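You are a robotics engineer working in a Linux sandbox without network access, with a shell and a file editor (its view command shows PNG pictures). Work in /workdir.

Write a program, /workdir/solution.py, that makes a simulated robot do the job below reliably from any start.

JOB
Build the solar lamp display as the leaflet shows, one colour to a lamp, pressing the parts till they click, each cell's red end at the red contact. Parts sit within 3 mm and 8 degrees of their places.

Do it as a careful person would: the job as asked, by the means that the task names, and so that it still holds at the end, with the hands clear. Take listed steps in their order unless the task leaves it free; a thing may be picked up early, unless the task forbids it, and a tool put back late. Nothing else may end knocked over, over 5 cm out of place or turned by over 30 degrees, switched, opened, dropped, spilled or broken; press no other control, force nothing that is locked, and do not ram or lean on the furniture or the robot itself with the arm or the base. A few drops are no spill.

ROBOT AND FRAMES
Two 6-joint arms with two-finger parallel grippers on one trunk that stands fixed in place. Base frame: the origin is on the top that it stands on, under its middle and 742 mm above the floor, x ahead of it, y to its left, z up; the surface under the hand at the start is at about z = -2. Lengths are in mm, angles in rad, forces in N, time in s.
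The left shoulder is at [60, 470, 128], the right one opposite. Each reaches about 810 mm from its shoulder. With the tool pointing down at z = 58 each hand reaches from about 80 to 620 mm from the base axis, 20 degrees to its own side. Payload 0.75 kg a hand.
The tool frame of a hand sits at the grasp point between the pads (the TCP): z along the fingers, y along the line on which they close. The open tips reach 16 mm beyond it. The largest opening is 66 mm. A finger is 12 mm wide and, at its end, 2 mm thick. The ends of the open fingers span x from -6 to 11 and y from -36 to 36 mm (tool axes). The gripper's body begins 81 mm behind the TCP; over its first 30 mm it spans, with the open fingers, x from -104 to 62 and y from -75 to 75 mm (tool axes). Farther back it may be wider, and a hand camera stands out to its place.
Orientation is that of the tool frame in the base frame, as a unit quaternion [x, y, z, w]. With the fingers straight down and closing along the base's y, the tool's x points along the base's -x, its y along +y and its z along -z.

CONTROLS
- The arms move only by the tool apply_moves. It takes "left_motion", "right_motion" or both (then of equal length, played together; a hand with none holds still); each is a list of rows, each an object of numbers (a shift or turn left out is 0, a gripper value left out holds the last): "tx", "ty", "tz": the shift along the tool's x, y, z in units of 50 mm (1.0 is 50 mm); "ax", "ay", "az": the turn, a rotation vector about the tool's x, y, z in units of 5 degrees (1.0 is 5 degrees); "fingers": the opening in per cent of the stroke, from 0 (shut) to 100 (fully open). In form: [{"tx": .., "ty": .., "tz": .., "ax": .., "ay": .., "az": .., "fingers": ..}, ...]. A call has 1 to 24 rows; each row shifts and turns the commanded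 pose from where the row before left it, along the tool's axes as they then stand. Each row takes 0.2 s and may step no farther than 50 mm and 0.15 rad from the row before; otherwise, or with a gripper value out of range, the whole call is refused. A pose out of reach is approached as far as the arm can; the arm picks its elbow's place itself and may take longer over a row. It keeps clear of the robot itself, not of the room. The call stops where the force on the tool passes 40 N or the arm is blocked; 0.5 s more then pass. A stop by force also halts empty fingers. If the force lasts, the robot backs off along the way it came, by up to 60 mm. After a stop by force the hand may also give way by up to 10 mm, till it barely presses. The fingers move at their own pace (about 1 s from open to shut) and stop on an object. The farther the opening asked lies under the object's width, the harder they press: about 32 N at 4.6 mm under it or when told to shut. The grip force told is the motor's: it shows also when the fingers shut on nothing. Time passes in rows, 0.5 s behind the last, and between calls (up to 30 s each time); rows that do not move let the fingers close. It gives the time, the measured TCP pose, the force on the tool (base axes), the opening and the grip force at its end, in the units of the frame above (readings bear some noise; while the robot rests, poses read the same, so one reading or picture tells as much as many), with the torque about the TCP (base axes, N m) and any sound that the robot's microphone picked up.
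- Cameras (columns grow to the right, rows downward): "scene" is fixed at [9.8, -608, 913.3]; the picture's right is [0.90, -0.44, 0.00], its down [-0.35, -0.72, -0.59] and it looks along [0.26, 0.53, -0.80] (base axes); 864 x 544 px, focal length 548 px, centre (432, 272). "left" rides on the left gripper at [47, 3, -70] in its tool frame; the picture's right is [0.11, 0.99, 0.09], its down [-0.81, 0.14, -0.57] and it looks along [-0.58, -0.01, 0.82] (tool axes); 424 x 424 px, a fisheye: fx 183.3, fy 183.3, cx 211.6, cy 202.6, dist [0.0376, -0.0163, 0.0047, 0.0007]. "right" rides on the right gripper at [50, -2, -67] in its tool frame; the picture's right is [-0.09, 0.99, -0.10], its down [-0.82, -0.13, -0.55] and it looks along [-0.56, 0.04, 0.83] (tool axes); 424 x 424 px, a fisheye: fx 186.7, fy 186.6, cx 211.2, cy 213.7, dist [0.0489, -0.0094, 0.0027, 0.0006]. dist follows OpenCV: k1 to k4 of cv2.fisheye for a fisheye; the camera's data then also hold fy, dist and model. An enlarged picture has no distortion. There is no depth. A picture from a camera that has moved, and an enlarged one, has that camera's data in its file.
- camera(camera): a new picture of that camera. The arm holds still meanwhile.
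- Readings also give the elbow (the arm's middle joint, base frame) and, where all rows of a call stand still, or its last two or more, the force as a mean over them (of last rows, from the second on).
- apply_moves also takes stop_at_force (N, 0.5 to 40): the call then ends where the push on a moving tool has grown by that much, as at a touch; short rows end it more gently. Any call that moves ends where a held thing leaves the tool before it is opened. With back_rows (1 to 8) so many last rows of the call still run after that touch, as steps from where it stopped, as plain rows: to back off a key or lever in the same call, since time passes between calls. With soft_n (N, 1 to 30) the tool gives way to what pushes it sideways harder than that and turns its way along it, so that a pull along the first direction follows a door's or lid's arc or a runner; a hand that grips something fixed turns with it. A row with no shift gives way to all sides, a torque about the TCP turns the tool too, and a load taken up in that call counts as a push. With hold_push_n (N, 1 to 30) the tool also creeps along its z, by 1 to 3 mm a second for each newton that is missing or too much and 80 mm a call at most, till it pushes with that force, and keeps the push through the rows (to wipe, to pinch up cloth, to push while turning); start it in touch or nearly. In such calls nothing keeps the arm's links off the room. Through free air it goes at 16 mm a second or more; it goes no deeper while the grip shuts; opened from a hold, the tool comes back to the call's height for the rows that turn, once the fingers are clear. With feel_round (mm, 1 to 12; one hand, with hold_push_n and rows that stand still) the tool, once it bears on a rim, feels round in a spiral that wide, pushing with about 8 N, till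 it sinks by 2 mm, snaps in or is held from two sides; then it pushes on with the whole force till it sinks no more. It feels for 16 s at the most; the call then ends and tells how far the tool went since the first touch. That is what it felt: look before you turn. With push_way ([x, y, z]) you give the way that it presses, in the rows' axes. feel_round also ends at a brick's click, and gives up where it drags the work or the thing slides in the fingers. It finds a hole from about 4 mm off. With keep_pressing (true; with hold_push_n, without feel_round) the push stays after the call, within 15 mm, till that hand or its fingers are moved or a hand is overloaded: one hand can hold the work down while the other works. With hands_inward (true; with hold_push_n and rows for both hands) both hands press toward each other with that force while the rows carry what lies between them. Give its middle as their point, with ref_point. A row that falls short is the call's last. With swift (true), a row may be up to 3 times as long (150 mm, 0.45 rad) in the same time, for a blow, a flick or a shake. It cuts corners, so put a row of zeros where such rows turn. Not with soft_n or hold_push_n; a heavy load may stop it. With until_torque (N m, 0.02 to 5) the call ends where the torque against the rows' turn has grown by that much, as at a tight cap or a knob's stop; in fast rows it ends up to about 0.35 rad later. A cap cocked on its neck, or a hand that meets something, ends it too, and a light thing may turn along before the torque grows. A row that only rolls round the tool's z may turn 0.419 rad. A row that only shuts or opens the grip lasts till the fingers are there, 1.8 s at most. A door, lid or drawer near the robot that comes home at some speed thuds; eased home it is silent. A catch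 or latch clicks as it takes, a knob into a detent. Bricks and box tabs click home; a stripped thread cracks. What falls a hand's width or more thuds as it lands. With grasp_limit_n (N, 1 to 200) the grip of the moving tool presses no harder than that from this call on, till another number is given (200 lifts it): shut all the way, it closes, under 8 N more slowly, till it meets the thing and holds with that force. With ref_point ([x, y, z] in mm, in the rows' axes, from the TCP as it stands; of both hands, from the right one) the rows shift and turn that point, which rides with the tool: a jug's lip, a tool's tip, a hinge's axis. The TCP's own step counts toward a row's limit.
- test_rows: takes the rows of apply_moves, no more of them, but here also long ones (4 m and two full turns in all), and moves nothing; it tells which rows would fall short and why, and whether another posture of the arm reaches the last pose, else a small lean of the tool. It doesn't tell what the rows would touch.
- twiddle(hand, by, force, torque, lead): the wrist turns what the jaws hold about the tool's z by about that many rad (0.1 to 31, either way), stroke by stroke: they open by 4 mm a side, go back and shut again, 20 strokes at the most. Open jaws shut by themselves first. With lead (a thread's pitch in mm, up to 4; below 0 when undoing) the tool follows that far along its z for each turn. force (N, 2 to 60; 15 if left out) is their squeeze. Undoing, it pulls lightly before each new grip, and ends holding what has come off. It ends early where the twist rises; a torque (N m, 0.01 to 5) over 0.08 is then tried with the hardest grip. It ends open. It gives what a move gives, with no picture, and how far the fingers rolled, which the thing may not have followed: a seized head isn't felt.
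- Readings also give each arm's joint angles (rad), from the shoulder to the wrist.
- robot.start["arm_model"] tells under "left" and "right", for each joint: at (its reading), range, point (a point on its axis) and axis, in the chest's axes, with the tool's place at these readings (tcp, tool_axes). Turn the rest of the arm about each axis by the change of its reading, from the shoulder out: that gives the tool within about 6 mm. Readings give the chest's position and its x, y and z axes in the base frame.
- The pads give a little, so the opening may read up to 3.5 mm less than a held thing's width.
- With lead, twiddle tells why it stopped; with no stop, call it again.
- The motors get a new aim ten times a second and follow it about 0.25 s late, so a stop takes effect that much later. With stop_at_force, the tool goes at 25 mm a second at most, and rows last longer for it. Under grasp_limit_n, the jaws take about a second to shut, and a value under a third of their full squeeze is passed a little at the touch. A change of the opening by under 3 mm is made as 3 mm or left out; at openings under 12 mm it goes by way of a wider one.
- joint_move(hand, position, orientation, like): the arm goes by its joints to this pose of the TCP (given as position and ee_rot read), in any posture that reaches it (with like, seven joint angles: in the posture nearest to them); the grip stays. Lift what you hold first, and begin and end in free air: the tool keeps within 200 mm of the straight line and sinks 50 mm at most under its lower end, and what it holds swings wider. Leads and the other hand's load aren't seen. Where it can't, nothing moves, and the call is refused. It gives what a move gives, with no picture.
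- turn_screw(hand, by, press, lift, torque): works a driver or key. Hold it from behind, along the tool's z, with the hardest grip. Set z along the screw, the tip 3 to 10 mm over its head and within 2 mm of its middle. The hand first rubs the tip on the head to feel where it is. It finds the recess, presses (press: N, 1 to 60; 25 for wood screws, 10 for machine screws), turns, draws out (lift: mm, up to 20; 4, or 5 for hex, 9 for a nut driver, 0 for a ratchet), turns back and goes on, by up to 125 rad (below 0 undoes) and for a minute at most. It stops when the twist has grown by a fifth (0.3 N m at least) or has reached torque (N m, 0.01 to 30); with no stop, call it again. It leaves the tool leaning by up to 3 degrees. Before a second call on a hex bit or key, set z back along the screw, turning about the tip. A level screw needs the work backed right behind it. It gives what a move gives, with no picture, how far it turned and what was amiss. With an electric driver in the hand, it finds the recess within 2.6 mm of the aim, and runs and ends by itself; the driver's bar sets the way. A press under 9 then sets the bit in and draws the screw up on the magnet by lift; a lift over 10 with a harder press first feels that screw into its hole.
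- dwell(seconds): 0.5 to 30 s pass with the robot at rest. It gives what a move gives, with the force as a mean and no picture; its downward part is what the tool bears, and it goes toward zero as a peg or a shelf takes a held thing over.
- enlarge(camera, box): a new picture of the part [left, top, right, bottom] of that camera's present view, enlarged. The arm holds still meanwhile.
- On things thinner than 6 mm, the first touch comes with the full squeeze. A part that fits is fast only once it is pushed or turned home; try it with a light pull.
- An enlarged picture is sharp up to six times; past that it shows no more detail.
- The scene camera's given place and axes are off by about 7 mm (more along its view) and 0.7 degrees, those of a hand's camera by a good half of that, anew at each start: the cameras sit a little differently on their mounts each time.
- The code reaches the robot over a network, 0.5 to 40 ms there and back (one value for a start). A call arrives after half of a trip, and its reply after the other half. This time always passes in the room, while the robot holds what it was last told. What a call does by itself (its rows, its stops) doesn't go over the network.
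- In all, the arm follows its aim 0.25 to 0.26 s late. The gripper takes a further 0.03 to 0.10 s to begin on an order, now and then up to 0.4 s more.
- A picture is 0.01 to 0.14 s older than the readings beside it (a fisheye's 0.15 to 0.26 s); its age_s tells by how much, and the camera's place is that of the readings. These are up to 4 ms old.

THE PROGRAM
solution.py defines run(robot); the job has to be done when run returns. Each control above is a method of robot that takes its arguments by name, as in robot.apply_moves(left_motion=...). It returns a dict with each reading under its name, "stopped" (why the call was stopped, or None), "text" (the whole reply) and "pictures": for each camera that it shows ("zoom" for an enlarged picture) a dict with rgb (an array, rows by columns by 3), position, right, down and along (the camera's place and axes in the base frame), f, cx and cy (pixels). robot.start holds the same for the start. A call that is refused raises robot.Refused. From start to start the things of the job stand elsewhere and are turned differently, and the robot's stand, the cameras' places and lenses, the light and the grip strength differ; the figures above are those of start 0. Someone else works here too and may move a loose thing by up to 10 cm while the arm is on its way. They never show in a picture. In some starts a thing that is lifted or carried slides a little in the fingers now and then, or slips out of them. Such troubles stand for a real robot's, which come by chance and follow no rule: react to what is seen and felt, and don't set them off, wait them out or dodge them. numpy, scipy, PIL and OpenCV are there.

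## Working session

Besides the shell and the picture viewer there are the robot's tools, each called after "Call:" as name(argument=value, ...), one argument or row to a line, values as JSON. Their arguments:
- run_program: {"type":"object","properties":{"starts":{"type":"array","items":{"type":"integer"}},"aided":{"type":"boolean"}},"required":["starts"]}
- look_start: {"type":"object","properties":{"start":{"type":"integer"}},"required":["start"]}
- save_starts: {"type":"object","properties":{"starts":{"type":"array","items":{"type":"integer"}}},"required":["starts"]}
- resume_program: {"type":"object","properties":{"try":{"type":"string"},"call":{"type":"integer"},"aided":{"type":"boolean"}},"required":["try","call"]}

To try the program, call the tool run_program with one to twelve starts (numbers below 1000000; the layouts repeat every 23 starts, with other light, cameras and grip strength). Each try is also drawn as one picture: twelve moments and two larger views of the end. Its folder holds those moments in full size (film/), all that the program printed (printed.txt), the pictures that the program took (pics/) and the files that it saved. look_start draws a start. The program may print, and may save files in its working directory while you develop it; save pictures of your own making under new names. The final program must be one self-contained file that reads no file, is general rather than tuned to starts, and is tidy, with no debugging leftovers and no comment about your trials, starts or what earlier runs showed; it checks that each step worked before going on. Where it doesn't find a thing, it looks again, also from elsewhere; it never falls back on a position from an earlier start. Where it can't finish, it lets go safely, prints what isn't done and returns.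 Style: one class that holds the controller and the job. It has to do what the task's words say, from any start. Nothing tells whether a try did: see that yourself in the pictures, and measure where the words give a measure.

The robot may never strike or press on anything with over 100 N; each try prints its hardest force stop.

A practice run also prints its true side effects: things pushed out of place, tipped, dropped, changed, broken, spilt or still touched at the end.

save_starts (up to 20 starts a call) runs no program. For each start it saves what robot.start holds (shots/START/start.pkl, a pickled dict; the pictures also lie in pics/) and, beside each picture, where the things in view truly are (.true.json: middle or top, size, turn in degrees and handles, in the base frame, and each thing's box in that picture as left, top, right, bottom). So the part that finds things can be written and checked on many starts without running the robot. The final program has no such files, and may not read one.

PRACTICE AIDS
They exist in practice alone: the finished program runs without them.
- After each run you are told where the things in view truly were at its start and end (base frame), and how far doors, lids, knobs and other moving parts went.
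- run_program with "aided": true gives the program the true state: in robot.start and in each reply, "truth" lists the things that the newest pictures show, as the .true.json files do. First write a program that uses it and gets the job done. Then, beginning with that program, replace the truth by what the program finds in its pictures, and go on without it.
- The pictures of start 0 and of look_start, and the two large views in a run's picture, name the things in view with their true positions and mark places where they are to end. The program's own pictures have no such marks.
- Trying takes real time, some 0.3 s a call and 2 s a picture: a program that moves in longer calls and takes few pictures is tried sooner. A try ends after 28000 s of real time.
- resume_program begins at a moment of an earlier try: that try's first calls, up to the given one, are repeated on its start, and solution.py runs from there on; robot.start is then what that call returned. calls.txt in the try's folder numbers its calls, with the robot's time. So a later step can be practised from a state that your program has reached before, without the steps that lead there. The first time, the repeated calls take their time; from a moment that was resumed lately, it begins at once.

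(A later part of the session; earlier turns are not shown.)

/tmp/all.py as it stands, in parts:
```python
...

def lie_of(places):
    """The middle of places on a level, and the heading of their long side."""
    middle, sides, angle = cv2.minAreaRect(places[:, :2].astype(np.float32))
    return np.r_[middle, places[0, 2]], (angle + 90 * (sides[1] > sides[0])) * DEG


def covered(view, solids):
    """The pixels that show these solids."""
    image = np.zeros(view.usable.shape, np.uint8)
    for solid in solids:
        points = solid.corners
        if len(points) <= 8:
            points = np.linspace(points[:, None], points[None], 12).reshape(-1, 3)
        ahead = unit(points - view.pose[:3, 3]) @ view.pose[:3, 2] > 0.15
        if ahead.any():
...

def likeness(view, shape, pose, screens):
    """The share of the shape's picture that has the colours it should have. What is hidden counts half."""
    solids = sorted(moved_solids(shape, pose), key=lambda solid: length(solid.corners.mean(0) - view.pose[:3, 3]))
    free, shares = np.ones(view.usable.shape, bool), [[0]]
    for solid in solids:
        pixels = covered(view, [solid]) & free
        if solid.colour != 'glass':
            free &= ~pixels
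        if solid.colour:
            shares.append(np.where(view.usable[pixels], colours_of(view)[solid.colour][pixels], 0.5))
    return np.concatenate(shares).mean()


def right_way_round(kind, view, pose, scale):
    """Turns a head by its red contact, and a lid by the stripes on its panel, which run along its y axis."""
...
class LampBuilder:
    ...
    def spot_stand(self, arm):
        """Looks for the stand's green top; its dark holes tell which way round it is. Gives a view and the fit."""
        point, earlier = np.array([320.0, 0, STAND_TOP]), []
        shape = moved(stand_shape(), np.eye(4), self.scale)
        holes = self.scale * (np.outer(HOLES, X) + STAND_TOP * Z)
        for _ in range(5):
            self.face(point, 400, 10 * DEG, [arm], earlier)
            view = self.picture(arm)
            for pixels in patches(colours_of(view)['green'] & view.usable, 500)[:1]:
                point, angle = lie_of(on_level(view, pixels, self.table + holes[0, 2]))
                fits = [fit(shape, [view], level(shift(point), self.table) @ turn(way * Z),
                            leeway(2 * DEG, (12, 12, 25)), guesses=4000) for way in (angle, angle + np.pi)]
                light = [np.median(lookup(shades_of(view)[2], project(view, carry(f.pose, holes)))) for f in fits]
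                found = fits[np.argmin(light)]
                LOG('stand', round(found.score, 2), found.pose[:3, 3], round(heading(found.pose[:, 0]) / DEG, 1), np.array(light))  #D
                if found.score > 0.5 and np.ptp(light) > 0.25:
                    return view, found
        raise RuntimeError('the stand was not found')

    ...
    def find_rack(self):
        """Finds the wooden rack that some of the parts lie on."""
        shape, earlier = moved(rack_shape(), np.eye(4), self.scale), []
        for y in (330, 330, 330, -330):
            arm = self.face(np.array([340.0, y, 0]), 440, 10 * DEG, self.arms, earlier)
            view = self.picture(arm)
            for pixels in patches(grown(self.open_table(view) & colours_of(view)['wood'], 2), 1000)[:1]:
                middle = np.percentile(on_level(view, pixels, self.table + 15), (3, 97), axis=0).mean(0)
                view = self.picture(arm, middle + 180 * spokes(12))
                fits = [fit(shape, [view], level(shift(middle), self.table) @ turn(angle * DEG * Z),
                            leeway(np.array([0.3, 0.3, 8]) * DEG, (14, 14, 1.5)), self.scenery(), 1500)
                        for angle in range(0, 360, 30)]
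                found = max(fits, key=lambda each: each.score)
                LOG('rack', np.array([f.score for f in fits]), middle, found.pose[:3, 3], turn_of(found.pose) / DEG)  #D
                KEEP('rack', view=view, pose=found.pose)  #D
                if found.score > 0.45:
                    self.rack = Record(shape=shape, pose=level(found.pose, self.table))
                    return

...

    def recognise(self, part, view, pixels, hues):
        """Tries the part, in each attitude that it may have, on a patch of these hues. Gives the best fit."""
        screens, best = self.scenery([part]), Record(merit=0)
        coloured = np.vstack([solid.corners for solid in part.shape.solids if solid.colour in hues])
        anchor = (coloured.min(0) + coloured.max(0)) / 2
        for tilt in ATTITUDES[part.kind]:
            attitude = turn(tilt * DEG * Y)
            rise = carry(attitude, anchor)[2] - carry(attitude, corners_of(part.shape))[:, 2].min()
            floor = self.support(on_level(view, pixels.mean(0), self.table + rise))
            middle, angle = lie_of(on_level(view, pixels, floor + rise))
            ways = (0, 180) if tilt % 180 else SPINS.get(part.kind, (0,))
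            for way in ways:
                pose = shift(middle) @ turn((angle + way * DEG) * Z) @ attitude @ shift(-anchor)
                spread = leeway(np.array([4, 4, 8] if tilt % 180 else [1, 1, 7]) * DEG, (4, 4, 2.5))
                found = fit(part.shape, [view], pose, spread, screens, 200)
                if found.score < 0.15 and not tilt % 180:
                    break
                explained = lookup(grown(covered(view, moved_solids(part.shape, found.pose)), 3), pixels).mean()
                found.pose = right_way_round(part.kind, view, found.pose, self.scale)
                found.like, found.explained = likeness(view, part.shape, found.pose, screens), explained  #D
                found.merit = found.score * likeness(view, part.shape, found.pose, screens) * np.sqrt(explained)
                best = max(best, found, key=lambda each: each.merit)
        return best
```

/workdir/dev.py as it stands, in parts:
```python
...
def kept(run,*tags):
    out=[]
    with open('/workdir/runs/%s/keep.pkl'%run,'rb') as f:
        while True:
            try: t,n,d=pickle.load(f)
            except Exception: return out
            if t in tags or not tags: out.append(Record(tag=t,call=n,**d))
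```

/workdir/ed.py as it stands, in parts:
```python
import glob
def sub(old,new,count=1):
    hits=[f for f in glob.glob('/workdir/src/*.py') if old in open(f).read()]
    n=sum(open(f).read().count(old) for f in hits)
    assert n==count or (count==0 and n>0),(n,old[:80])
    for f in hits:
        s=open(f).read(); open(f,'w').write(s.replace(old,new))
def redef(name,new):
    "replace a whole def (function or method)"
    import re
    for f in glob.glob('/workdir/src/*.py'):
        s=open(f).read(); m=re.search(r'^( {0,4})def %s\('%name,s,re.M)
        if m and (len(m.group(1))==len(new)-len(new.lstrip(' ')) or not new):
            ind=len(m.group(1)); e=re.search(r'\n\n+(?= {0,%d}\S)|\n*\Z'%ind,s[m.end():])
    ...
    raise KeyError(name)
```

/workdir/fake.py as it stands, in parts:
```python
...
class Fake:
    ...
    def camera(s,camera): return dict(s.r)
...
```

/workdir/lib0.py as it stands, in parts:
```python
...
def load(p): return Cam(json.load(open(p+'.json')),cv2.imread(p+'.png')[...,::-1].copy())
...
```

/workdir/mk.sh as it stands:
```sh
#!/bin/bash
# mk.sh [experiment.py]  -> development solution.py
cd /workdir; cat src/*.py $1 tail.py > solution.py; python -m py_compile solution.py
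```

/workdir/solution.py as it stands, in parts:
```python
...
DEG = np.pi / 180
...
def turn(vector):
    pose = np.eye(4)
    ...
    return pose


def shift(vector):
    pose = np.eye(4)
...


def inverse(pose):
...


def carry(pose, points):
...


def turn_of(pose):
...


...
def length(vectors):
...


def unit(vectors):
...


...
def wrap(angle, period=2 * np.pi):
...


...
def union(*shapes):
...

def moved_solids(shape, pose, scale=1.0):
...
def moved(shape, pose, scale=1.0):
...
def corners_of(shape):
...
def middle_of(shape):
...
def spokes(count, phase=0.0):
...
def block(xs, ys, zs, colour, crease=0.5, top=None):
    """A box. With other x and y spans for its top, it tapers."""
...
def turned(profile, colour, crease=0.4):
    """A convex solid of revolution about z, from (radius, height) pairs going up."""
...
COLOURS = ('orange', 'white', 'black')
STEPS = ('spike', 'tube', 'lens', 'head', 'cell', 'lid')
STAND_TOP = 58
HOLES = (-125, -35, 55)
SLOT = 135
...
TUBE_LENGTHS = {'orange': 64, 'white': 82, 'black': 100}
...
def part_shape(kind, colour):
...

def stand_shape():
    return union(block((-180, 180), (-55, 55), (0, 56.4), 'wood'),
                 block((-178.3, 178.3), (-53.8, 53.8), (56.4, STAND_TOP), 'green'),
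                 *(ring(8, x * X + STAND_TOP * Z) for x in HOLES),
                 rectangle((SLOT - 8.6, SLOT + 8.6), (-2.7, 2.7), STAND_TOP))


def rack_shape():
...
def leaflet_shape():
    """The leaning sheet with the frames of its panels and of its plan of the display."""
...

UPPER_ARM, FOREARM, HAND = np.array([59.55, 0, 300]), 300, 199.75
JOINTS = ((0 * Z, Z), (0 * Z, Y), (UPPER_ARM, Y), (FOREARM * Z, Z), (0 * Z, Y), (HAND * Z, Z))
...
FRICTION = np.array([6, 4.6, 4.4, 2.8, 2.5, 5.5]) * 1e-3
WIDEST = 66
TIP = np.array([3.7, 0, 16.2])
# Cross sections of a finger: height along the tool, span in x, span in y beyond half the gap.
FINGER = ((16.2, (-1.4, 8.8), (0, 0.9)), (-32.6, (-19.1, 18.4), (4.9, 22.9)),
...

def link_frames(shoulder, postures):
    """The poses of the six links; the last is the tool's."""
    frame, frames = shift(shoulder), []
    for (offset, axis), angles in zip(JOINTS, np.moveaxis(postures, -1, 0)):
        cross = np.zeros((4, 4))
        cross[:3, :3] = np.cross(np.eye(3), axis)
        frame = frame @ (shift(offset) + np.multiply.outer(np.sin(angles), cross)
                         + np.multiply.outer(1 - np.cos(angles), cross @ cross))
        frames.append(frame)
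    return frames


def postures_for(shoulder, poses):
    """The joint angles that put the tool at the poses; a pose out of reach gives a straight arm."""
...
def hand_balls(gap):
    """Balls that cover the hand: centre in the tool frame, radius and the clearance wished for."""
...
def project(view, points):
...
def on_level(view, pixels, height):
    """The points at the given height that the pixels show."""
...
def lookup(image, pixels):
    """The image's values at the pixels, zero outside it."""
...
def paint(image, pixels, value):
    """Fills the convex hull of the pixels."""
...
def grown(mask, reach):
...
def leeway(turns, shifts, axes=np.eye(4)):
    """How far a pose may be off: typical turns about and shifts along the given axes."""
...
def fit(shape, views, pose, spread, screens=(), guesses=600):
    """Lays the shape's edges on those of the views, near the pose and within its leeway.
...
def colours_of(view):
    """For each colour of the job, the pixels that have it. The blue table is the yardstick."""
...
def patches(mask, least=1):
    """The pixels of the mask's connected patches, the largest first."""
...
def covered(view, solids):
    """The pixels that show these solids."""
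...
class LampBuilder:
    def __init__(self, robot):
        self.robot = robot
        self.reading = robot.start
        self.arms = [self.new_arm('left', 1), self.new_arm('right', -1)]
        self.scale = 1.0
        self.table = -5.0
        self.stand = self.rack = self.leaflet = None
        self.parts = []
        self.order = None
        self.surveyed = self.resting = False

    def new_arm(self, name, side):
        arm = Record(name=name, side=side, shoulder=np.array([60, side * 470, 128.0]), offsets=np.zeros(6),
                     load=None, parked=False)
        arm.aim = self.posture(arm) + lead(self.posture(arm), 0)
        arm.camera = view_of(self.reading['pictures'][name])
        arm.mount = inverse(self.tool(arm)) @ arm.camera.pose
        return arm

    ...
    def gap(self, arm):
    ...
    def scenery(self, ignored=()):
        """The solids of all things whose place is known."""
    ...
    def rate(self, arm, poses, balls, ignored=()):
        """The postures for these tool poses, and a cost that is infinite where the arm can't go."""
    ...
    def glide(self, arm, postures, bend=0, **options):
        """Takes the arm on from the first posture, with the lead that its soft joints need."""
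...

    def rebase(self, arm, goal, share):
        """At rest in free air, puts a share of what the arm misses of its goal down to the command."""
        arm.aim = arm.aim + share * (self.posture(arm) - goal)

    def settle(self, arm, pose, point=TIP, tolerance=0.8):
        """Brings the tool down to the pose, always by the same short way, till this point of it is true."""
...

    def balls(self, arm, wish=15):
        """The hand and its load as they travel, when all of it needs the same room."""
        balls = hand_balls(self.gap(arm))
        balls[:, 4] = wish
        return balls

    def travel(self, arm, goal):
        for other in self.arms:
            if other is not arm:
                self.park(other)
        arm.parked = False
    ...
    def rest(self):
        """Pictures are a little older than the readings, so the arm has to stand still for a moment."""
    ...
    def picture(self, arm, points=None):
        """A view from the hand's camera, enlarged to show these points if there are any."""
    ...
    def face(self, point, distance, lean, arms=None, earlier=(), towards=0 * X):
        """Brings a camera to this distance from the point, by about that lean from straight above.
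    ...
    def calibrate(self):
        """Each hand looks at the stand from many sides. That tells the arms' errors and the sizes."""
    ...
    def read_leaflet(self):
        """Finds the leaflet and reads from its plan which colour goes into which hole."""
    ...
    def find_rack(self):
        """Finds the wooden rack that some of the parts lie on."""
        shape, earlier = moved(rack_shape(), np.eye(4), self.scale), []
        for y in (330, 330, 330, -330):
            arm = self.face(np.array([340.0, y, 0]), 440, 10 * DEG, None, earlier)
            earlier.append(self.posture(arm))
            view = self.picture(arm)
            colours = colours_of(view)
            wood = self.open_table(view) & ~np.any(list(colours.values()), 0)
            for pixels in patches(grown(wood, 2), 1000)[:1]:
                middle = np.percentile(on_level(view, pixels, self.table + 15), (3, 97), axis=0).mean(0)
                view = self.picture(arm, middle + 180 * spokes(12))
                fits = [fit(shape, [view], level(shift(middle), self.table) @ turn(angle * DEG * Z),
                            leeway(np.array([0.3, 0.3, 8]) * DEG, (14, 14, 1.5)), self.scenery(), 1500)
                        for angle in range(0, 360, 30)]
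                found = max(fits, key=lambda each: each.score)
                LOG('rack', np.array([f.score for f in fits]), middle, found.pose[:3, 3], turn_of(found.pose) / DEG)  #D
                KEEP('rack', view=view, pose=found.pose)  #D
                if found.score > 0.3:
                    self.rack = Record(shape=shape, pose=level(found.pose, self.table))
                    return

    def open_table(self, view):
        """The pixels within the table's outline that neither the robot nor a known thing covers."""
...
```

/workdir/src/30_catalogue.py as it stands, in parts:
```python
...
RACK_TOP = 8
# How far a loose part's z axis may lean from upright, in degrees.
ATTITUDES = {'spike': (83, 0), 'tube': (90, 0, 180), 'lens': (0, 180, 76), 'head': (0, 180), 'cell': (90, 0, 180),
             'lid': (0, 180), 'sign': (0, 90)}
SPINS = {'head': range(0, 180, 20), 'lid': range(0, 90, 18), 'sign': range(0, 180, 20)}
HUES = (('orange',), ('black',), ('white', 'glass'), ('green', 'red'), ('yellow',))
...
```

View /workdir/v/a.png

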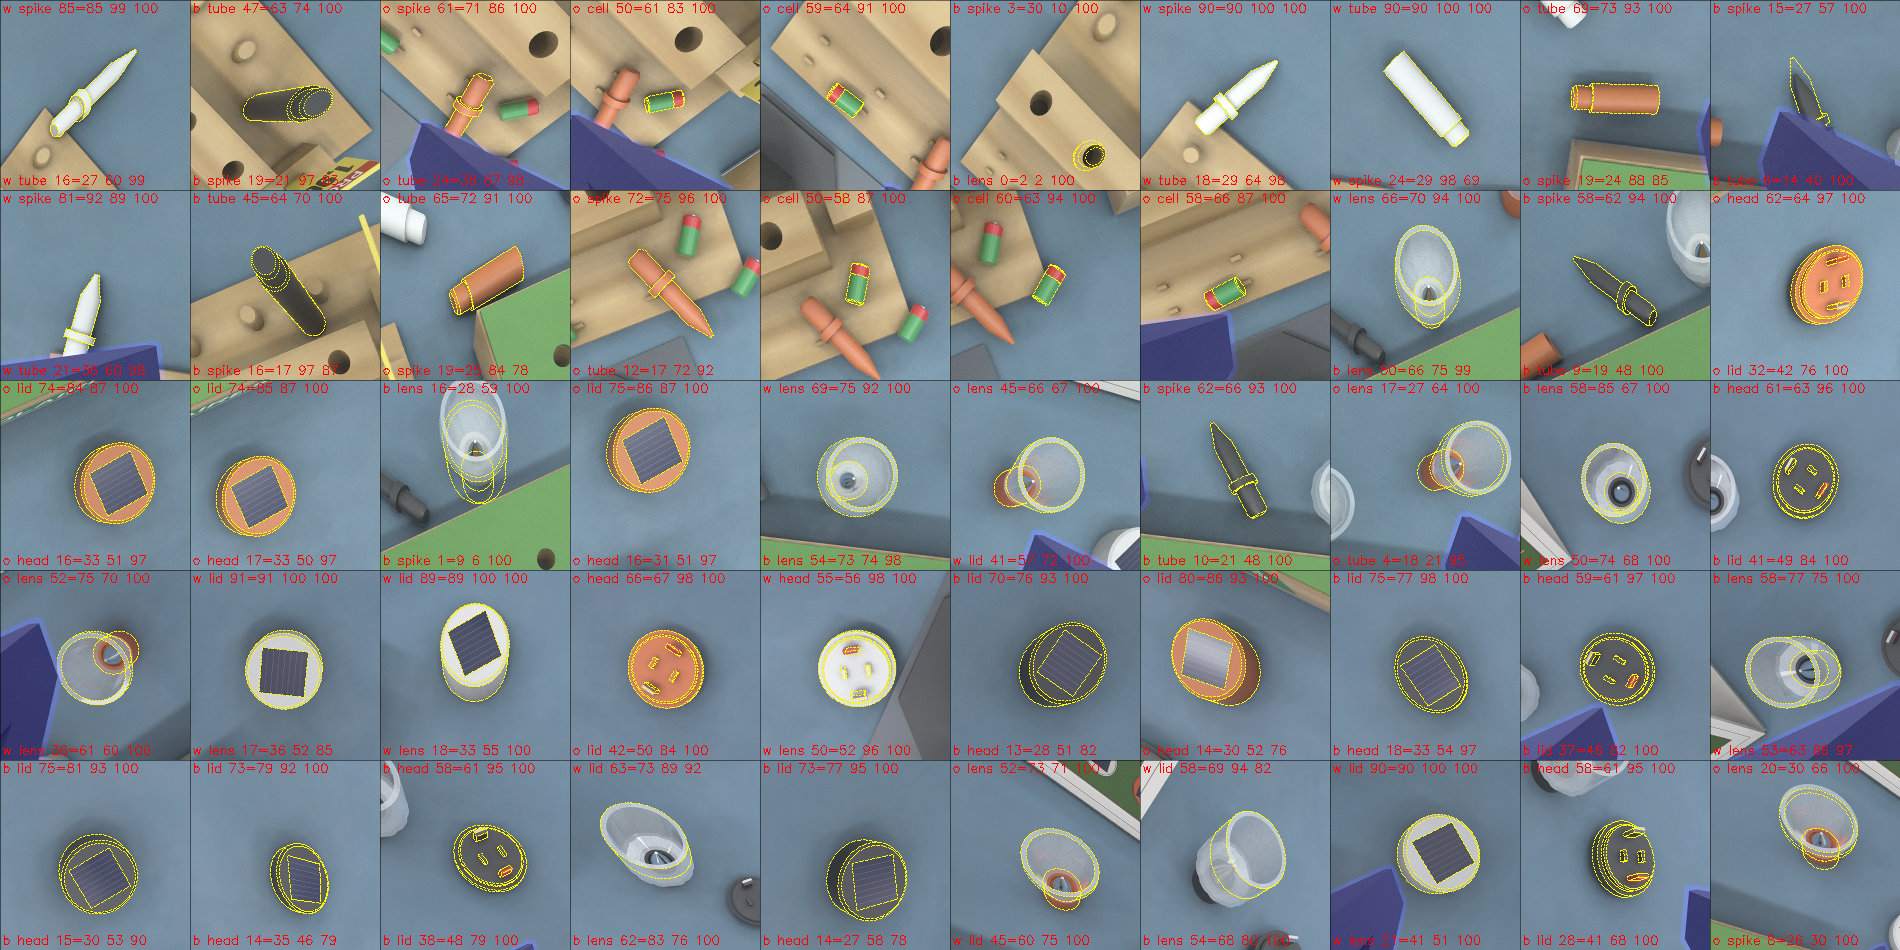

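```bash
cd /workdir && export OPENBLAS_NUM_THREADS=1
cat > /tmp/e.py <<'EOF'
from ed import *
redef('support','');redef('recognise','');redef('open_table','')
redef('likeness','''def likeness(view, shape, pose):
    """How well the shape's picture has the colours that it should have. What is hidden counts half."""
    solids = sorted(moved_solids(shape, pose),
                    key=lambda solid: (solid.colour == 'glass', length(solid.corners.mean(0) - view.pose[:3, 3])))
    free, hits = np.ones(view.usable.shape, bool), {}
    for solid in solids:
        pixels = covered(view, [solid]) & free
        free &= ~pixels
        if solid.colour:
            shown = np.where(view.usable[pixels], colours_of(view)[solid.colour][pixels], 0.5)
            hits[solid.colour] = np.r_[hits.get(solid.colour, np.full(30, 0.5)), shown]
    return np.prod([shown.mean() for shown in hits.values()]) ** (1 / len(hits))
''')
redef('lie_of','''def lie_of(places):
    """The middle of places on a level, and the heading and length of their long side."""
    middle, sides, angle = cv2.minAreaRect(places[:, :2].astype(np.float32))
    return np.r_[middle, places[0, 2]], (angle + 90 * (sides[1] > sides[0])) * DEG, max(sides)


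def table_top(view):
    """The pixels well within the table's outline."""
    outline = np.zeros(view.usable.shape, np.uint8)
    pieces = patches(colours_of(view)['table'] & view.usable, 800)
    if pieces:
        paint(outline, np.vstack(pieces), 1)
    return ~grown(outline == 0, 5)
''')
sub("point, angle = lie_of(","point, angle, _ = lie_of(")
sub("            for pixels in patches(grown(self.open_table(view) & colours_of(view)['wood'], 2), 1000)[:1]:",
    "            for pixels in patches(grown(self.unexplained(view, ('wood',)) & table_top(view), 2), 1000)[:1]:")
sub('''def stand_shape():''','''def fitting_of(kind, colour):
    """How a part is handled.

    level: its height over the stand's foot when it is home; depth: how far it goes in; holds: the heights on
    its axis where the pads may take it; width: its width there; reach: how far the fingertips go past that
    point; lean: the best angle between the tool and its axis; folds: how many turned positions are alike.
    """
    tube = TUBE_LENGTHS.get(colour, 0)
    head = STAND_TOP + tube + 44.3
    glass = {'orange': (53, 50), 'white': (41, 56)}.get(colour, (48, 50))
    values = {'spike': (STAND_TOP - 50, 50, (68,), 16, 6, -55, 24),
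              'tube': (STAND_TOP + 6, 24, (38, tube - 24), 22, 6, -50, 24),
              'lens': (STAND_TOP + tube - 8, 14, glass[:1], glass[1], 6, -25, 24),
              'head': (head, 6, (9,), 56, 3.5, -25, 1),
              'cell': (head + 23, 13, (14,), 14, 3, -90, 24),
              'lid': (head + 11.6, 15, (12,), 57, 6, -25, 2),
              'sign': (STAND_TOP - 30, 30, (74,), 4, 6, -35, 2)}[kind]
    return dict(zip(('level', 'depth', 'holds', 'width', 'reach', 'lean', 'folds'), values))


def stand_shape():''')
sub('''def link_frames(''','''def robot_solids():
    """The fixed parts of the robot that stand on the table."""
    base = union(block((-210, 105), (-107, 107), (-8, 2), None), turned([(70, 0), (70, 90), (45, 200)], None))
    return union(turned([(60, 0), (60, 45), (40, 110)], None),
                 moved(turned([(25, 0), (25, 400)], None), turn(-16 * DEG * Y)),
                 *(moved(base, shift(SHOULDER * (1, side, 0))) for side in (1, -1))).solids


def link_frames(''')
sub("UPPER_ARM, FOREARM, HAND =","SHOULDER = np.array([60, 470, 128.0])\nUPPER_ARM, FOREARM, HAND =")
sub("shoulder=np.array([60, side * 470, 128.0])","shoulder=SHOULDER * (1, side, 1)")
redef('balls','''    def balls(self, arm, wish=15):
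        """The hand and its load as they travel, when all of it needs the same room."""
        balls = hand_balls(self.gap(arm))
        if arm.load:
            points = carry(inverse(arm.grip), corners_of(arm.load.shape))
            points = points[::1 if len(points) < 20 else 3]
            balls = np.vstack([balls, np.c_[points, np.zeros((len(points), 2))]])
        balls[:, 4] = wish
        return balls
''')
sub("load=None, parked=False)","load=None, grip=None, parked=False)")
sub('''    def rebase(self''','''    def slide(self, arm, pose, stride=12, **options):
        """Takes the tool straight to the pose. Tells whether it got there."""
        start = self.tool(arm)
        way, twist = pose[:3, 3] - start[:3, 3], turn_of(inverse(start) @ pose)
        shares = np.linspace(0, 1, int(max(length(way), 200 * length(twist)) / stride) + 3)
        poses = np.array([shift(share * way) @ start @ turn(share * twist) for share in shares])
        return self.glide(arm, postures_for(arm.shoulder, poses), **options)

    def rebase(self''')
open('src/66_search.py','w').write('''
    # ------------------------------------------------------------ finding the parts

    def list_parts(self):
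        """The parts in the leaflet's order, each with its seat on the stand."""
        for kind, colour in [*itertools.product(STEPS, COLOURS), ('sign', None)]:
            part = Record(kind=kind, colour=colour, name=('%s %s' % (colour, kind)) if colour else 'price sign',
                          shape=moved(part_shape(kind, colour), np.eye(4), self.scale),
                          pose=None, merit=0, built=False, **fitting_of(kind, colour))
            along = HOLES[self.order.index(colour)] if colour else SLOT
            part.seat = shift(self.scale * (along * X + part.level * Z))
            if kind == 'cell':
                part.seat = part.seat @ turn(90 * DEG * Y) @ shift(-14 * self.scale * Z)
            part.depth, part.width = self.scale * part.depth, self.scale * part.width
            self.parts.append(part)

    def support(self, point):
        """The height of what a thing at this place lies on."""
        heights = [self.table]
        for thing in filter(None, (self.stand, self.rack)):
            corners = thing.shape.solids[thing is self.stand].corners
            if (np.abs(carry(inverse(thing.pose), point)) < corners.max(0))[:2].all():
                heights.append(self.table + corners[:, 2].max())
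        return max(heights)

    def unexplained(self, view, hues):
        """The pixels of these hues that no known thing accounts for."""
        solids = self.scenery([self.rack]) + (robot_solids() if hues[0] in ('black', 'white') else [])
        return np.any([colours_of(view)[hue] for hue in hues], 0) & view.usable & ~grown(covered(view, solids), 5)

    def match(self, part, views, pose, spread, guesses=600):
        """Fits the part near the pose. The fit's merit tells how well both edges and colours agree."""
        found = fit(part.shape, views, pose, spread, self.scenery([part]), guesses)
        found.part, found.pose = part, right_way_round(part.kind, views[0], found.pose, self.scale)
        found.merit = found.score * likeness(views[0], part.shape, found.pose) * min(found.count / 60, 1)
        return found

    def recognise(self, part, view, pixels, hues):
        """Tries the part, in each attitude that it may have, on a patch of these hues. Gives the best fit."""
        coloured = np.vstack([solid.corners for solid in part.shape.solids if solid.colour in hues])
        anchor, fits = (coloured.min(0) + coloured.max(0)) / 2, []
        for tilt, odds in ATTITUDES[part.kind].items():
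            attitude = turn(tilt * DEG * Y) @ turn(90 * DEG * Z * (part.kind == 'sign'))
            rise = carry(attitude, anchor)[2] - carry(attitude, corners_of(part.shape))[:, 2].min()
            floor = self.support(on_level(view, pixels.mean(0), self.table + rise))
            middle, angle, extent = lie_of(on_level(view, pixels, floor + rise))
            ways, spread = SPINS.get(part.kind, (0,)), leeway(np.array([1, 1, 7]) * DEG, (4, 4, 2.5))
            if tilt % 180:
                unseen = max((np.ptp(coloured[:, 2]) - extent) / 2.5, 4)
                ways, spread = (0, 180), leeway(np.array([1, 4, 8]) * DEG, (unseen, 4, 2.5), turn(angle * Z))
            for way in ways:
                pose = shift(middle) @ turn((angle + way * DEG) * Z) @ attitude @ shift(-anchor)
                found = self.match(part, [view], pose, spread, 200)
                outline = grown(covered(view, moved_solids(part.shape, found.pose)), 3)
                found.merit *= odds * np.sqrt(lookup(outline, pixels).mean())
                fits.append(found)
                if found.score < 0.15 and not tilt % 180 and part.kind != 'sign':
                    break
        return max(fits, key=lambda each: each.merit)

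    def decide(self, rivals):
        """Takes note of the best of the rival fits. While in doubt, it looks again from other sides."""
        earlier = []
        for looks in (1, 2, 3):
            rivals = sorted(rivals, key=lambda each: -each.merit)[:4]
            best, second = rivals[0], sum(each.merit for each in rivals[1:2])
            LOG('  rivals', [(r.part.name, round(r.merit, 2)) for r in rivals[:3]], best.pivot)  #D
            if best.merit < 0.25 * looks:
                return
            if best.merit > 0.3 * looks + 0.15 and (best.merit > second + 0.2 or looks == 3):
                best.part.pose = best.pose
                return
            if looks < 3:
                arm = self.face(best.pivot, 270, 45 * DEG, self.arms, earlier)
                view = self.picture(arm, best.pivot + 70 * spokes(8))
                for each in rivals:
                    again = self.match(each.part, [view], each.pose, leeway(2 * DEG, 3.5))
                    each.merit += again.merit
                    each.pose = again.pose if again.merit > 0.4 else each.pose
                KEEP('second', view=view, part=best.part.name, pose=best.pose)  #D

    def search(self, point, distance, lean, earlier):
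        """Looks over the table round the point, and closely at each patch that may be a part."""
        arm = self.face(point, distance, lean, self.arms, earlier)
        wide, leads = self.picture(arm, point + 0.5 * distance * spokes(12)), []
        KEEP('tile', view=wide)  #D
        for hues in HUES:
            for pixels in patches(self.unexplained(wide, hues) & table_top(wide), 70)[:6]:
                place = on_level(wide, pixels.mean(0), self.table + 18)
                if length(place - point) < 280:
                    leads.append((len(pixels), hues, place, self.picture(arm, place + 75 * spokes(8))))
        for _, hues, place, view in sorted(leads, key=lambda each: -each[0]):
            centre, loose = project(view, place), [part for part in self.parts if not part.built]
            near = [pixels for pixels in patches(self.unexplained(view, hues), 300) if length(pixels - centre).min() < 50]
            cells = [part for part in loose if part.kind == 'cell' and part.pose is None]
            rivals = [part for part in [part for part in loose if part.kind != 'cell'] + cells[:1]
                      if any(solid.colour in hues and solid.colour != 'red' for solid in part.shape.solids)]
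            KEEP('seed', view=view, hues=hues, place=place)  #D
            if near and any(part.pose is None for part in rivals):
                pixels = min(near, key=lambda each: length(each.mean(0) - centre))
                self.decide([self.recognise(part, view, pixels, hues) for part in rivals])

    def find(self, parts, near=None):
        """Searches for the parts whose place isn't known, first near the given point, then all over."""
        tiles = [np.array([x, y, 0.0]) for row, y in enumerate(range(520, -521, -260))
                 for x in (190, 500)[::(-1) ** row]]
        looks = [(tile, *how) for way, *how in ((1, 450, 10), (-1, 400, 35), (1, 350, 25)) for tile in tiles[::way]]
        if near is not None:
            looks = [(near * (1, 1, 0), 340, lean) for lean in (10, 35)] + looks
        earlier = []
        for point, distance, lean in looks:
            if all(part.pose is not None for part in parts):
                break
            try:
                self.search(point, distance, lean * DEG, earlier)
            except RuntimeError as trouble:
                print('While searching: %s.' % trouble)
''')
sub('''# How far a loose part's z axis may lean from upright, in degrees.
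ATTITUDES = {'spike': (83, 0), 'tube': (90, 0, 180), 'lens': (0, 180, 76), 'head': (0, 180), 'cell': (90, 0, 180),
             'lid': (0, 180), 'sign': (0, 90)}''','''# How many degrees a loose part's z axis may lean from upright, and how likely that is.
ATTITUDES = {'spike': {83: 1, 0: 0.7}, 'tube': {90: 1, 0: 1, 180: 0.7}, 'lens': {0: 1, 180: 0.7, 76: 0.9},
             'head': {0: 1, 180: 0.6}, 'cell': {90: 1, 0: 0.7, 180: 0.7}, 'lid': {0: 1, 180: 0.6},
             'sign': {0: 1, 90: 0.9}}''')
open('src/70_handling.py','w').write('''
    # ------------------------------------------------------------ choosing a grip

    def grips(self, part):
        """The tool poses, in the part's frame, by which it may be held: one row of 24 spins for each way."""
        leans = part.lean + np.arange(-50, 51, 10)
        leans = np.r_[leans, -leans] if part.kind == 'cell' else leans[leans > -91]
        poses, costs = [], []
        for (rank, height), lean in itertools.product(enumerate(part.holds), leans):
            grip = shift(height * self.scale * Z) @ turn((180 + lean) * DEG * Y) @ shift(part.reach * Z - TIP)
            poses.append([turn(spin * 15 * DEG * Z) @ grip for spin in range(24)])
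            odd = abs(lean) - 90 if part.kind == 'cell' else lean - part.lean
            costs.append(np.full(24, (odd / 25) ** 2 + 0.5 * rank))
        return np.array(poses), np.where((np.arange(24) % 12 > 0) & (part.kind == 'sign'), np.inf, costs)

    def opening(self, part):
        return min(part.width + 16, WIDEST)

    def rate_grips(self, arm, part, pose, grips, rise):
        """What it costs to come down from this height to each grip, with the part at the pose."""
        tools = (pose @ grips).reshape(-1, 4, 4)
        costs = np.where((np.abs(tools[:, 2, 1]) < 0.3) & (tools[:, 2, 2] < 0.1), (4 * tools[:, 2, 1]) ** 2, np.inf)
        mates = [other for other in self.parts if other is part or other.built and other.colour == part.colour
                 and length((other.pose - pose)[:2, 3]) < 25]
        balls = hand_balls(self.opening(part))
        for height in (rise, 2):
            open_ = np.isfinite(costs)
            if open_.any():
                costs[open_] += self.rate(arm, shift(height * Z) @ tools[open_], balls, mates)[1]
        return costs.reshape(grips.shape[:2])

    def plan(self, part, start, goal, rise):
        """The best arm and grip to take the part from one pose to the other, or to one that is alike."""
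        (grips, costs), plans = self.grips(part), []
        for arm in self.arms:
            taking = costs + self.rate_grips(arm, part, start, grips, LIFT)
            leaving = self.rate_grips(arm, part, goal, grips, rise) if np.isfinite(taking).any() else taking
            for spin in range(0, 24, 24 // part.folds):
                total = taking + np.roll(leaving, -spin, 1)
                plans.append(Record(cost=total.min(), arm=arm, grip=grips.reshape(-1, 4, 4)[total.argmin()],
                                    spin=turn(spin * 15 * DEG * Z)))
        return min(plans, key=lambda each: each.cost)

    # ------------------------------------------------------------ taking a part

    def close_up(self, arm, part, pose, margin):
        points = carry(pose, corners_of(part.shape))
        return self.picture(arm, points + margin * unit(points - points.mean(0)))

    def pick(self, part, plan):
        arm, views = plan.arm, []
        self.travel(arm, postures_for(arm.shoulder, shift(LIFT * Z) @ part.pose @ plan.grip))
        for spread in (leeway(2 * DEG, 3), leeway(1 * DEG, 1.5)):
            views.append(self.close_up(arm, part, part.pose, 15))
            found = self.match(part, views, part.pose, spread)
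            KEEP('pick', view=views[-1], part=part.name, pose=found.pose)  #D
            LOG('  see', part.name, round(found.score, 2), round(found.merit, 2), found.pivot, (found.pose - part.pose)[:3, 3], turn_of(found.pose @ inverse(part.pose)) / DEG)  #D
            if found.merit < 0.3:
                raise RuntimeError('the %s is not where it was' % part.name)
            part.pose = found.pose
            goal = part.pose @ plan.grip
            if len(views) == 1:
                self.grip(arm, self.opening(part))
                clear = carry(part.pose, corners_of(part.shape))[:, 2].max() - carry(goal, TIP)[2] + 6
                self.slide(arm, shift(min(clear + 4, LIFT) * Z) @ goal)
                self.settle(arm, shift(min(clear, LIFT) * Z) @ goal)
        self.slide(arm, goal, 6)
        LOG('  down', carry(self.tool(arm), TIP) - carry(goal, TIP))  #D
        if length(carry(self.tool(arm), TIP) - carry(goal, TIP)) > 1.5:
            self.rebase(arm, postures_for(arm.shoulder, goal), 0.7)
            self.settle(arm, goal, tolerance=1.2)
        arm.grip = inverse(part.pose) @ self.tool(arm)
        arm.grip = arm.grip @ shift((inverse(arm.grip) @ plan.grip)[1, 3] * Y)
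        self.grip(arm, 0)
        LOG('  gap', self.gap(arm), round(part.width, 1), self.reading[arm.name + '_grasp_force'], carry(self.tool(arm), TIP) - carry(goal, TIP))  #D
        arm.load, part.pose = part, None
        self.slide(arm, shift(LIFT * Z) @ self.tool(arm), 8)

    def display(self, parts):
        """The shape of these built parts, in the stand's frame."""
        return [moved(part.shape, part.seat) for part in parts if part.built]

    def sight(self, arm, part):
        """Measures how the part lies in the hand, and where its seat is as this hand sees it."""
        self.rest()
        tool = self.tool(arm)
        held = tool @ inverse(arm.grip)
        view = self.close_up(arm, part, held, 8)
        found = self.match(part, [view], held, leeway(np.array([1.5, 3, 1.5]) * DEG, (2, 0.6, 2), tool))
        KEEP('held', view=view, part=part.name, pose=found.pose)  #D
        LOG('  held', round(found.score, 2), round(found.merit, 2), (found.pivot - carry(held, middle_of(part.shape))) @ tool[:3, :3], turn_of(found.pose @ inverse(held)) @ tool[:3, :3] / DEG)  #D
        arm.grip, screens = inverse(found.pose) @ tool, moved_solids(part.shape, found.pose)
        view = self.picture(arm)
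        whole = fit(union(self.stand.shape, *self.display(self.parts)), [view], self.stand.pose,
                    leeway(0.7 * DEG, 2.5), screens, 1500)
        mouth = carry(part.seat, middle_of(part.shape)) * (1, 1, 0) + (part.seat[2, 3] + part.depth) * Z
        KEEP('whole', view=view, part=part.name, pose=whole.pose)  #D
        view = self.picture(arm, carry(whole.pose, mouth + 38 * np.vstack([spokes(8), Z * 0.3, -Z])))
        lamp = union(self.stand.shape, *self.display(other for other in self.parts if other.colour == part.colour))
        near = length(lamp.points - mouth) < 50
        lamp = Record(points=lamp.points[near], vectors=lamp.vectors[near], crease=lamp.crease[near], solids=lamp.solids)
        local = fit(lamp, [view], whole.pose, leeway(0.2 * DEG, 1.2), screens)
        KEEP('local', view=view, part=part.name, pose=local.pose, shape=lamp, held=found.pose)  #D
        LOG('  seat', round(whole.score, 2), round(local.score, 2), local.count, carry(whole.pose, mouth) - carry(self.stand.pose, mouth), turn_of(whole.pose @ inverse(self.stand.pose)) / DEG, carry(local.pose, mouth) - carry(whole.pose, mouth))  #D
        return local.pose @ part.seat
''')
sub("WIDEST = 66\n","WIDEST = 66\nLIFT = 50\n")
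EOF
python /tmp/e.py
cat > tail.py <<'EOF'


import pickle, time, traceback, os
np.set_printoptions(precision=1, suppress=True, linewidth=170, legacy='1.25')
_log = open('log.txt', 'w'); _keep = open('keep.pkl', 'wb'); _B = []
def LOG(*a):
    print('%6.1f #%d' % (_B[0].reading['t'], _B[0].calls) if _B else '', *a, file=_log, flush=True)
def _slim(v):
    if isinstance(v, Record) and hasattr(v, 'rgb'):
        return Record(**{**vars(v), 'edges': None, 'colours': None, 'fingers': None})
    if isinstance(v, list): return [_slim(x) for x in v]
    return v
def KEEP(tag, **k):
    pickle.dump((tag, _B[0].calls, {n: _slim(v) for n, v in k.items()}), _keep); _keep.flush()
def STATE(b, note):
    LOG('STATE', note); KEEP('state', note=note, state={k: v for k, v in vars(b).items() if k not in ('robot', 'reading')})
def TRUE(b, part):
    name = {'cell': 'rechargeable cell', 'sign': 'price sign'}.get(part.kind, '%s lamp %s' % (part.colour, part.kind))
    T = getattr(b, 'truth', []); S = [t for t in T if 'stand' in t['name']]
    if S: b.true_stand = S[0]
    if not hasattr(b, 'true_stand'): return
    S = b.true_stand; W = shift([*S['centre'][:2], S['foot_top_z'][0]]) @ turn(S['yaw'] * DEG * Z); k = S['size'][0] / 360 / b.scale
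    R = [(carry(inverse(W), t['centre']) - k * carry(part.seat, middle_of(part.shape)), round(wrap(t['yaw'] - S['yaw'], 360)), t['tilt']) for t in T if t['name'] == name]
    if R: LOG('  TRUE', part.name, *min(R, key=lambda r: length(r[0])))
_ask = LampBuilder.ask
def _counted(self, control, **k):
    self.calls += 1
    r = _ask(self, control, **k)
    extra = [l for l in r['text'].split('\n') if l.strip() and not l.startswith(('left_', 'right_', 'chest', 't:', 'truth', 'left joints', 'right joints'))]
    if extra and control not in ('enlarge', 'camera'): LOG('   says:', ' | '.join(extra)[:300], [key for key in r if not key.startswith(('left', 'right', 'chest')) and key not in ('t', 'stopped', 'text', 'pictures', 'truth')])
    if 'truth' in r and r['truth']: self.truth = r['truth']
    return r
LampBuilder.ask = _counted; LampBuilder.calls = 0
def run(robot):
    if 'RESUME' in globals():
        import base64, zlib
        b = LampBuilder.__new__(LampBuilder); vars(b).update(pickle.loads(zlib.decompress(base64.b64decode(RESUME)))); b.robot = robot; b.reading = robot.start; b.resumed = True
        old = b.parts; b.parts = []; b.list_parts()
        for o, p in zip(old, b.parts):
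            for key in ('pose', 'built'): setattr(p, key, getattr(o, key))
            for a in b.arms:
                if a.load is o: a.load = p
        b.stand.shape = moved(stand_shape(), np.eye(4), b.scale)
        if b.rack: b.rack.shape = moved(rack_shape(), np.eye(4), b.scale)
        b.leaflet.shape = moved(leaflet_shape(), np.eye(4), b.leaflet.size)
    else: b = LampBuilder(robot); b.resumed = False
    _B[:] = [b]; t0 = time.time(); c0 = time.process_time()
    try: exp(b) if 'exp' in globals() else b.work()
    except BaseException: LOG(traceback.format_exc()); raise
    finally: LOG('real', round(time.time() - t0), 'cpu', round(time.process_time() - c0))
EOF
cat > res.py <<'EOF'
# res.py run call : appends the saved controller state at that call to the development solution.py
from dev import *
import base64,zlib
S=[k for k in kept(sys.argv[1],'state') if k.call==int(sys.argv[2])][0].state
for t in S['parts']+[S['stand'],S['rack'],S['leaflet']]:
    if t: t.shape=None
for a in S['arms']: a.camera.rgb=None
open('solution.py','a').write('\nRESUME=%r\n'%base64.b64encode(zlib.compress(pickle.dumps(S))))
EOF
cat > x3.py <<'EOF'
def exp(b):
    if not b.resumed:
        b.calibrate(); b.read_leaflet(); b.find_rack(); b.list_parts(); b.find(b.parts); b.surveyed=True
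        for p in b.parts:
            if p.pose is None: LOG(p.name,'MISSING'); continue
            pl=b.plan(p,p.pose,b.stand.pose@p.seat,p.depth+25)
            LOG(p.name,carry(p.pose,middle_of(p.shape)),round(np.arccos(p.pose[2,2])/DEG),pl.arm.name,round(pl.cost,1),round(np.arctan2(pl.grip[2,0],-pl.grip[2,2])/DEG))
        STATE(b,'surveyed')
EOF
./mk.sh x3.py
```

```text
(no output)
```

Call:
run_program(
  starts=[4,10],
  aided=true,
)

```text
start 4: the program ran to its end; ended at 444 s after 245 calls; force stops 0; side effects: none; picture: runs/016_start4/film.png
truly, at the start (base frame, mm): lamp display stand middle [319.0, 8.0, 25.0], turned -88.0 degrees; price sign middle [368.0, 246.0, 49.0], turned 0.0 degrees; black lamp spike middle [473.0, 198.0, 5.0], turned -93.0 degrees; black lamp tube middle [408.0, 302.0, 54.0], turned 145.0 degrees; black lamp lens middle [132.0, -219.0, 25.0], turned -145.0 degrees; black lamp head middle [517.0, -165.0, 10.0], turned 158.0 degrees; rechargeable cell middle [114.0, 322.0, 3.0], turned 17.0 degrees; black lamp lid middle [288.0, -466.0, 7.0], turned 10.0 degrees; white lamp spike middle [474.0, 298.0, 5.0], turned 65.0 degrees; white lamp tube middle [404.0, 492.0, 7.0], turned -50.0 degrees; white lamp lens middle [322.0, -283.0, 25.0], turned -31.0 degrees; white lamp head middle [135.0, -319.0, 10.0], turned 132.0 degrees; rechargeable cell middle [67.0, 248.0, 3.0], turned -115.0 degrees; white lamp lid middle [420.0, -529.0, 7.0], turned -94.0 degrees; orange lamp spike middle [282.0, 482.0, 5.0], turned 8.0 degrees; orange lamp tube middle [455.0, 99.0, 7.0], turned -131.0 degrees
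truly, at the end (base frame, mm): lamp display stand middle [319.0, 8.0, 25.0], turned -88.0 degrees; price sign middle [368.0, 246.0, 49.0], turned 0.0 degrees; black lamp spike middle [473.0, 198.0, 5.0], turned -93.0 degrees; black lamp tube middle [408.0, 302.0, 54.0], turned 145.0 degrees; black lamp lens middle [132.0, -219.0, 25.0], turned -145.0 degrees; black lamp head middle [517.0, -165.0, 10.0], turned 158.0 degrees; rechargeable cell middle [114.0, 322.0, 3.0], turned 17.0 degrees; black lamp lid middle [288.0, -466.0, 7.0], turned 10.0 degrees; white lamp spike middle [474.0, 298.0, 5.0], turned 65.0 degrees; white lamp tube middle [404.0, 492.0, 7.0], turned -50.0 degrees; white lamp lens middle [322.0, -283.0, 25.0], turned -31.0 degrees; white lamp head middle [135.0, -319.0, 10.0], turned 132.0 degrees; rechargeable cell middle [67.0, 248.0, 3.0], turned -115.0 degrees; white lamp lid middle [420.0, -529.0, 7.0], turned -94.0 degrees; orange lamp spike middle [282.0, 482.0, 5.0], turned 8.0 degrees; orange lamp tube middle [455.0, 99.0, 7.0], turned -131.0 degrees

start 10: the program ran to its end; ended at 448 s after 262 calls; force stops 0; side effects: none; picture: runs/016_start10/film.png
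truly, at the start (base frame, mm): lamp display stand middle [318.0, 67.0, 25.0], turned -89.0 degrees; price sign middle [382.0, 333.0, 47.0], turned -4.0 degrees; black lamp spike middle [295.0, 582.0, 7.0], turned -24.0 degrees; black lamp tube middle [423.0, 385.0, 52.0], turned -94.0 degrees; black lamp lens middle [599.0, -229.0, 25.0], turned -8.0 degrees; black lamp head middle [322.0, -415.0, 12.0], turned -143.0 degrees; rechargeable cell middle [373.0, 597.0, 5.0], turned -61.0 degrees; black lamp lid middle [277.0, -227.0, 9.0], turned -135.0 degrees; white lamp spike middle [483.0, 411.0, 9.0], turned 80.0 degrees; white lamp tube middle [563.0, 245.0, 8.0], turned -101.0 degrees; white lamp lens middle [481.0, -403.0, 25.0], turned 142.0 degrees; white lamp head middle [435.0, 139.0, 12.0], turned 80.0 degrees; rechargeable cell middle [410.0, 440.0, 12.0], turned 58.0 degrees; white lamp lid middle [97.0, -256.0, 9.0], turned 177.0 degrees; orange lamp spike middle [477.0, 264.0, 7.0], turned -35.0 degrees; orange lamp tube middle [201.0, 223.0, 8.0], turned 75.0 degrees
truly, at the end (base frame, mm): lamp display stand middle [318.0, 67.0, 25.0], turned -89.0 degrees; price sign middle [382.0, 333.0, 47.0], turned -4.0 degrees; black lamp spike middle [295.0, 582.0, 7.0], turned -24.0 degrees; black lamp tube middle [423.0, 385.0, 52.0], turned -94.0 degrees; black lamp lens middle [599.0, -229.0, 25.0], turned -8.0 degrees; black lamp head middle [322.0, -415.0, 12.0], turned -143.0 degrees; rechargeable cell middle [373.0, 597.0, 5.0], turned -61.0 degrees; black lamp lid middle [277.0, -227.0, 9.0], turned -135.0 degrees; white lamp spike middle [483.0, 411.0, 9.0], turned 80.0 degrees; white lamp tube middle [563.0, 245.0, 8.0], turned -101.0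 degrees; white lamp lens middle [481.0, -403.0, 25.0], turned 142.0 degrees; white lamp head middle [435.0, 139.0, 12.0], turned 80.0 degrees; rechargeable cell middle [410.0, 440.0, 12.0], turned 58.0 degrees; white lamp lid middle [97.0, -256.0, 9.0], turned 177.0 degrees; orange lamp spike middle [477.0, 264.0, 7.0], turned -35.0 degrees; orange lamp tube middle [201.0, 223.0, 8.0], turned 75.0 degrees
```

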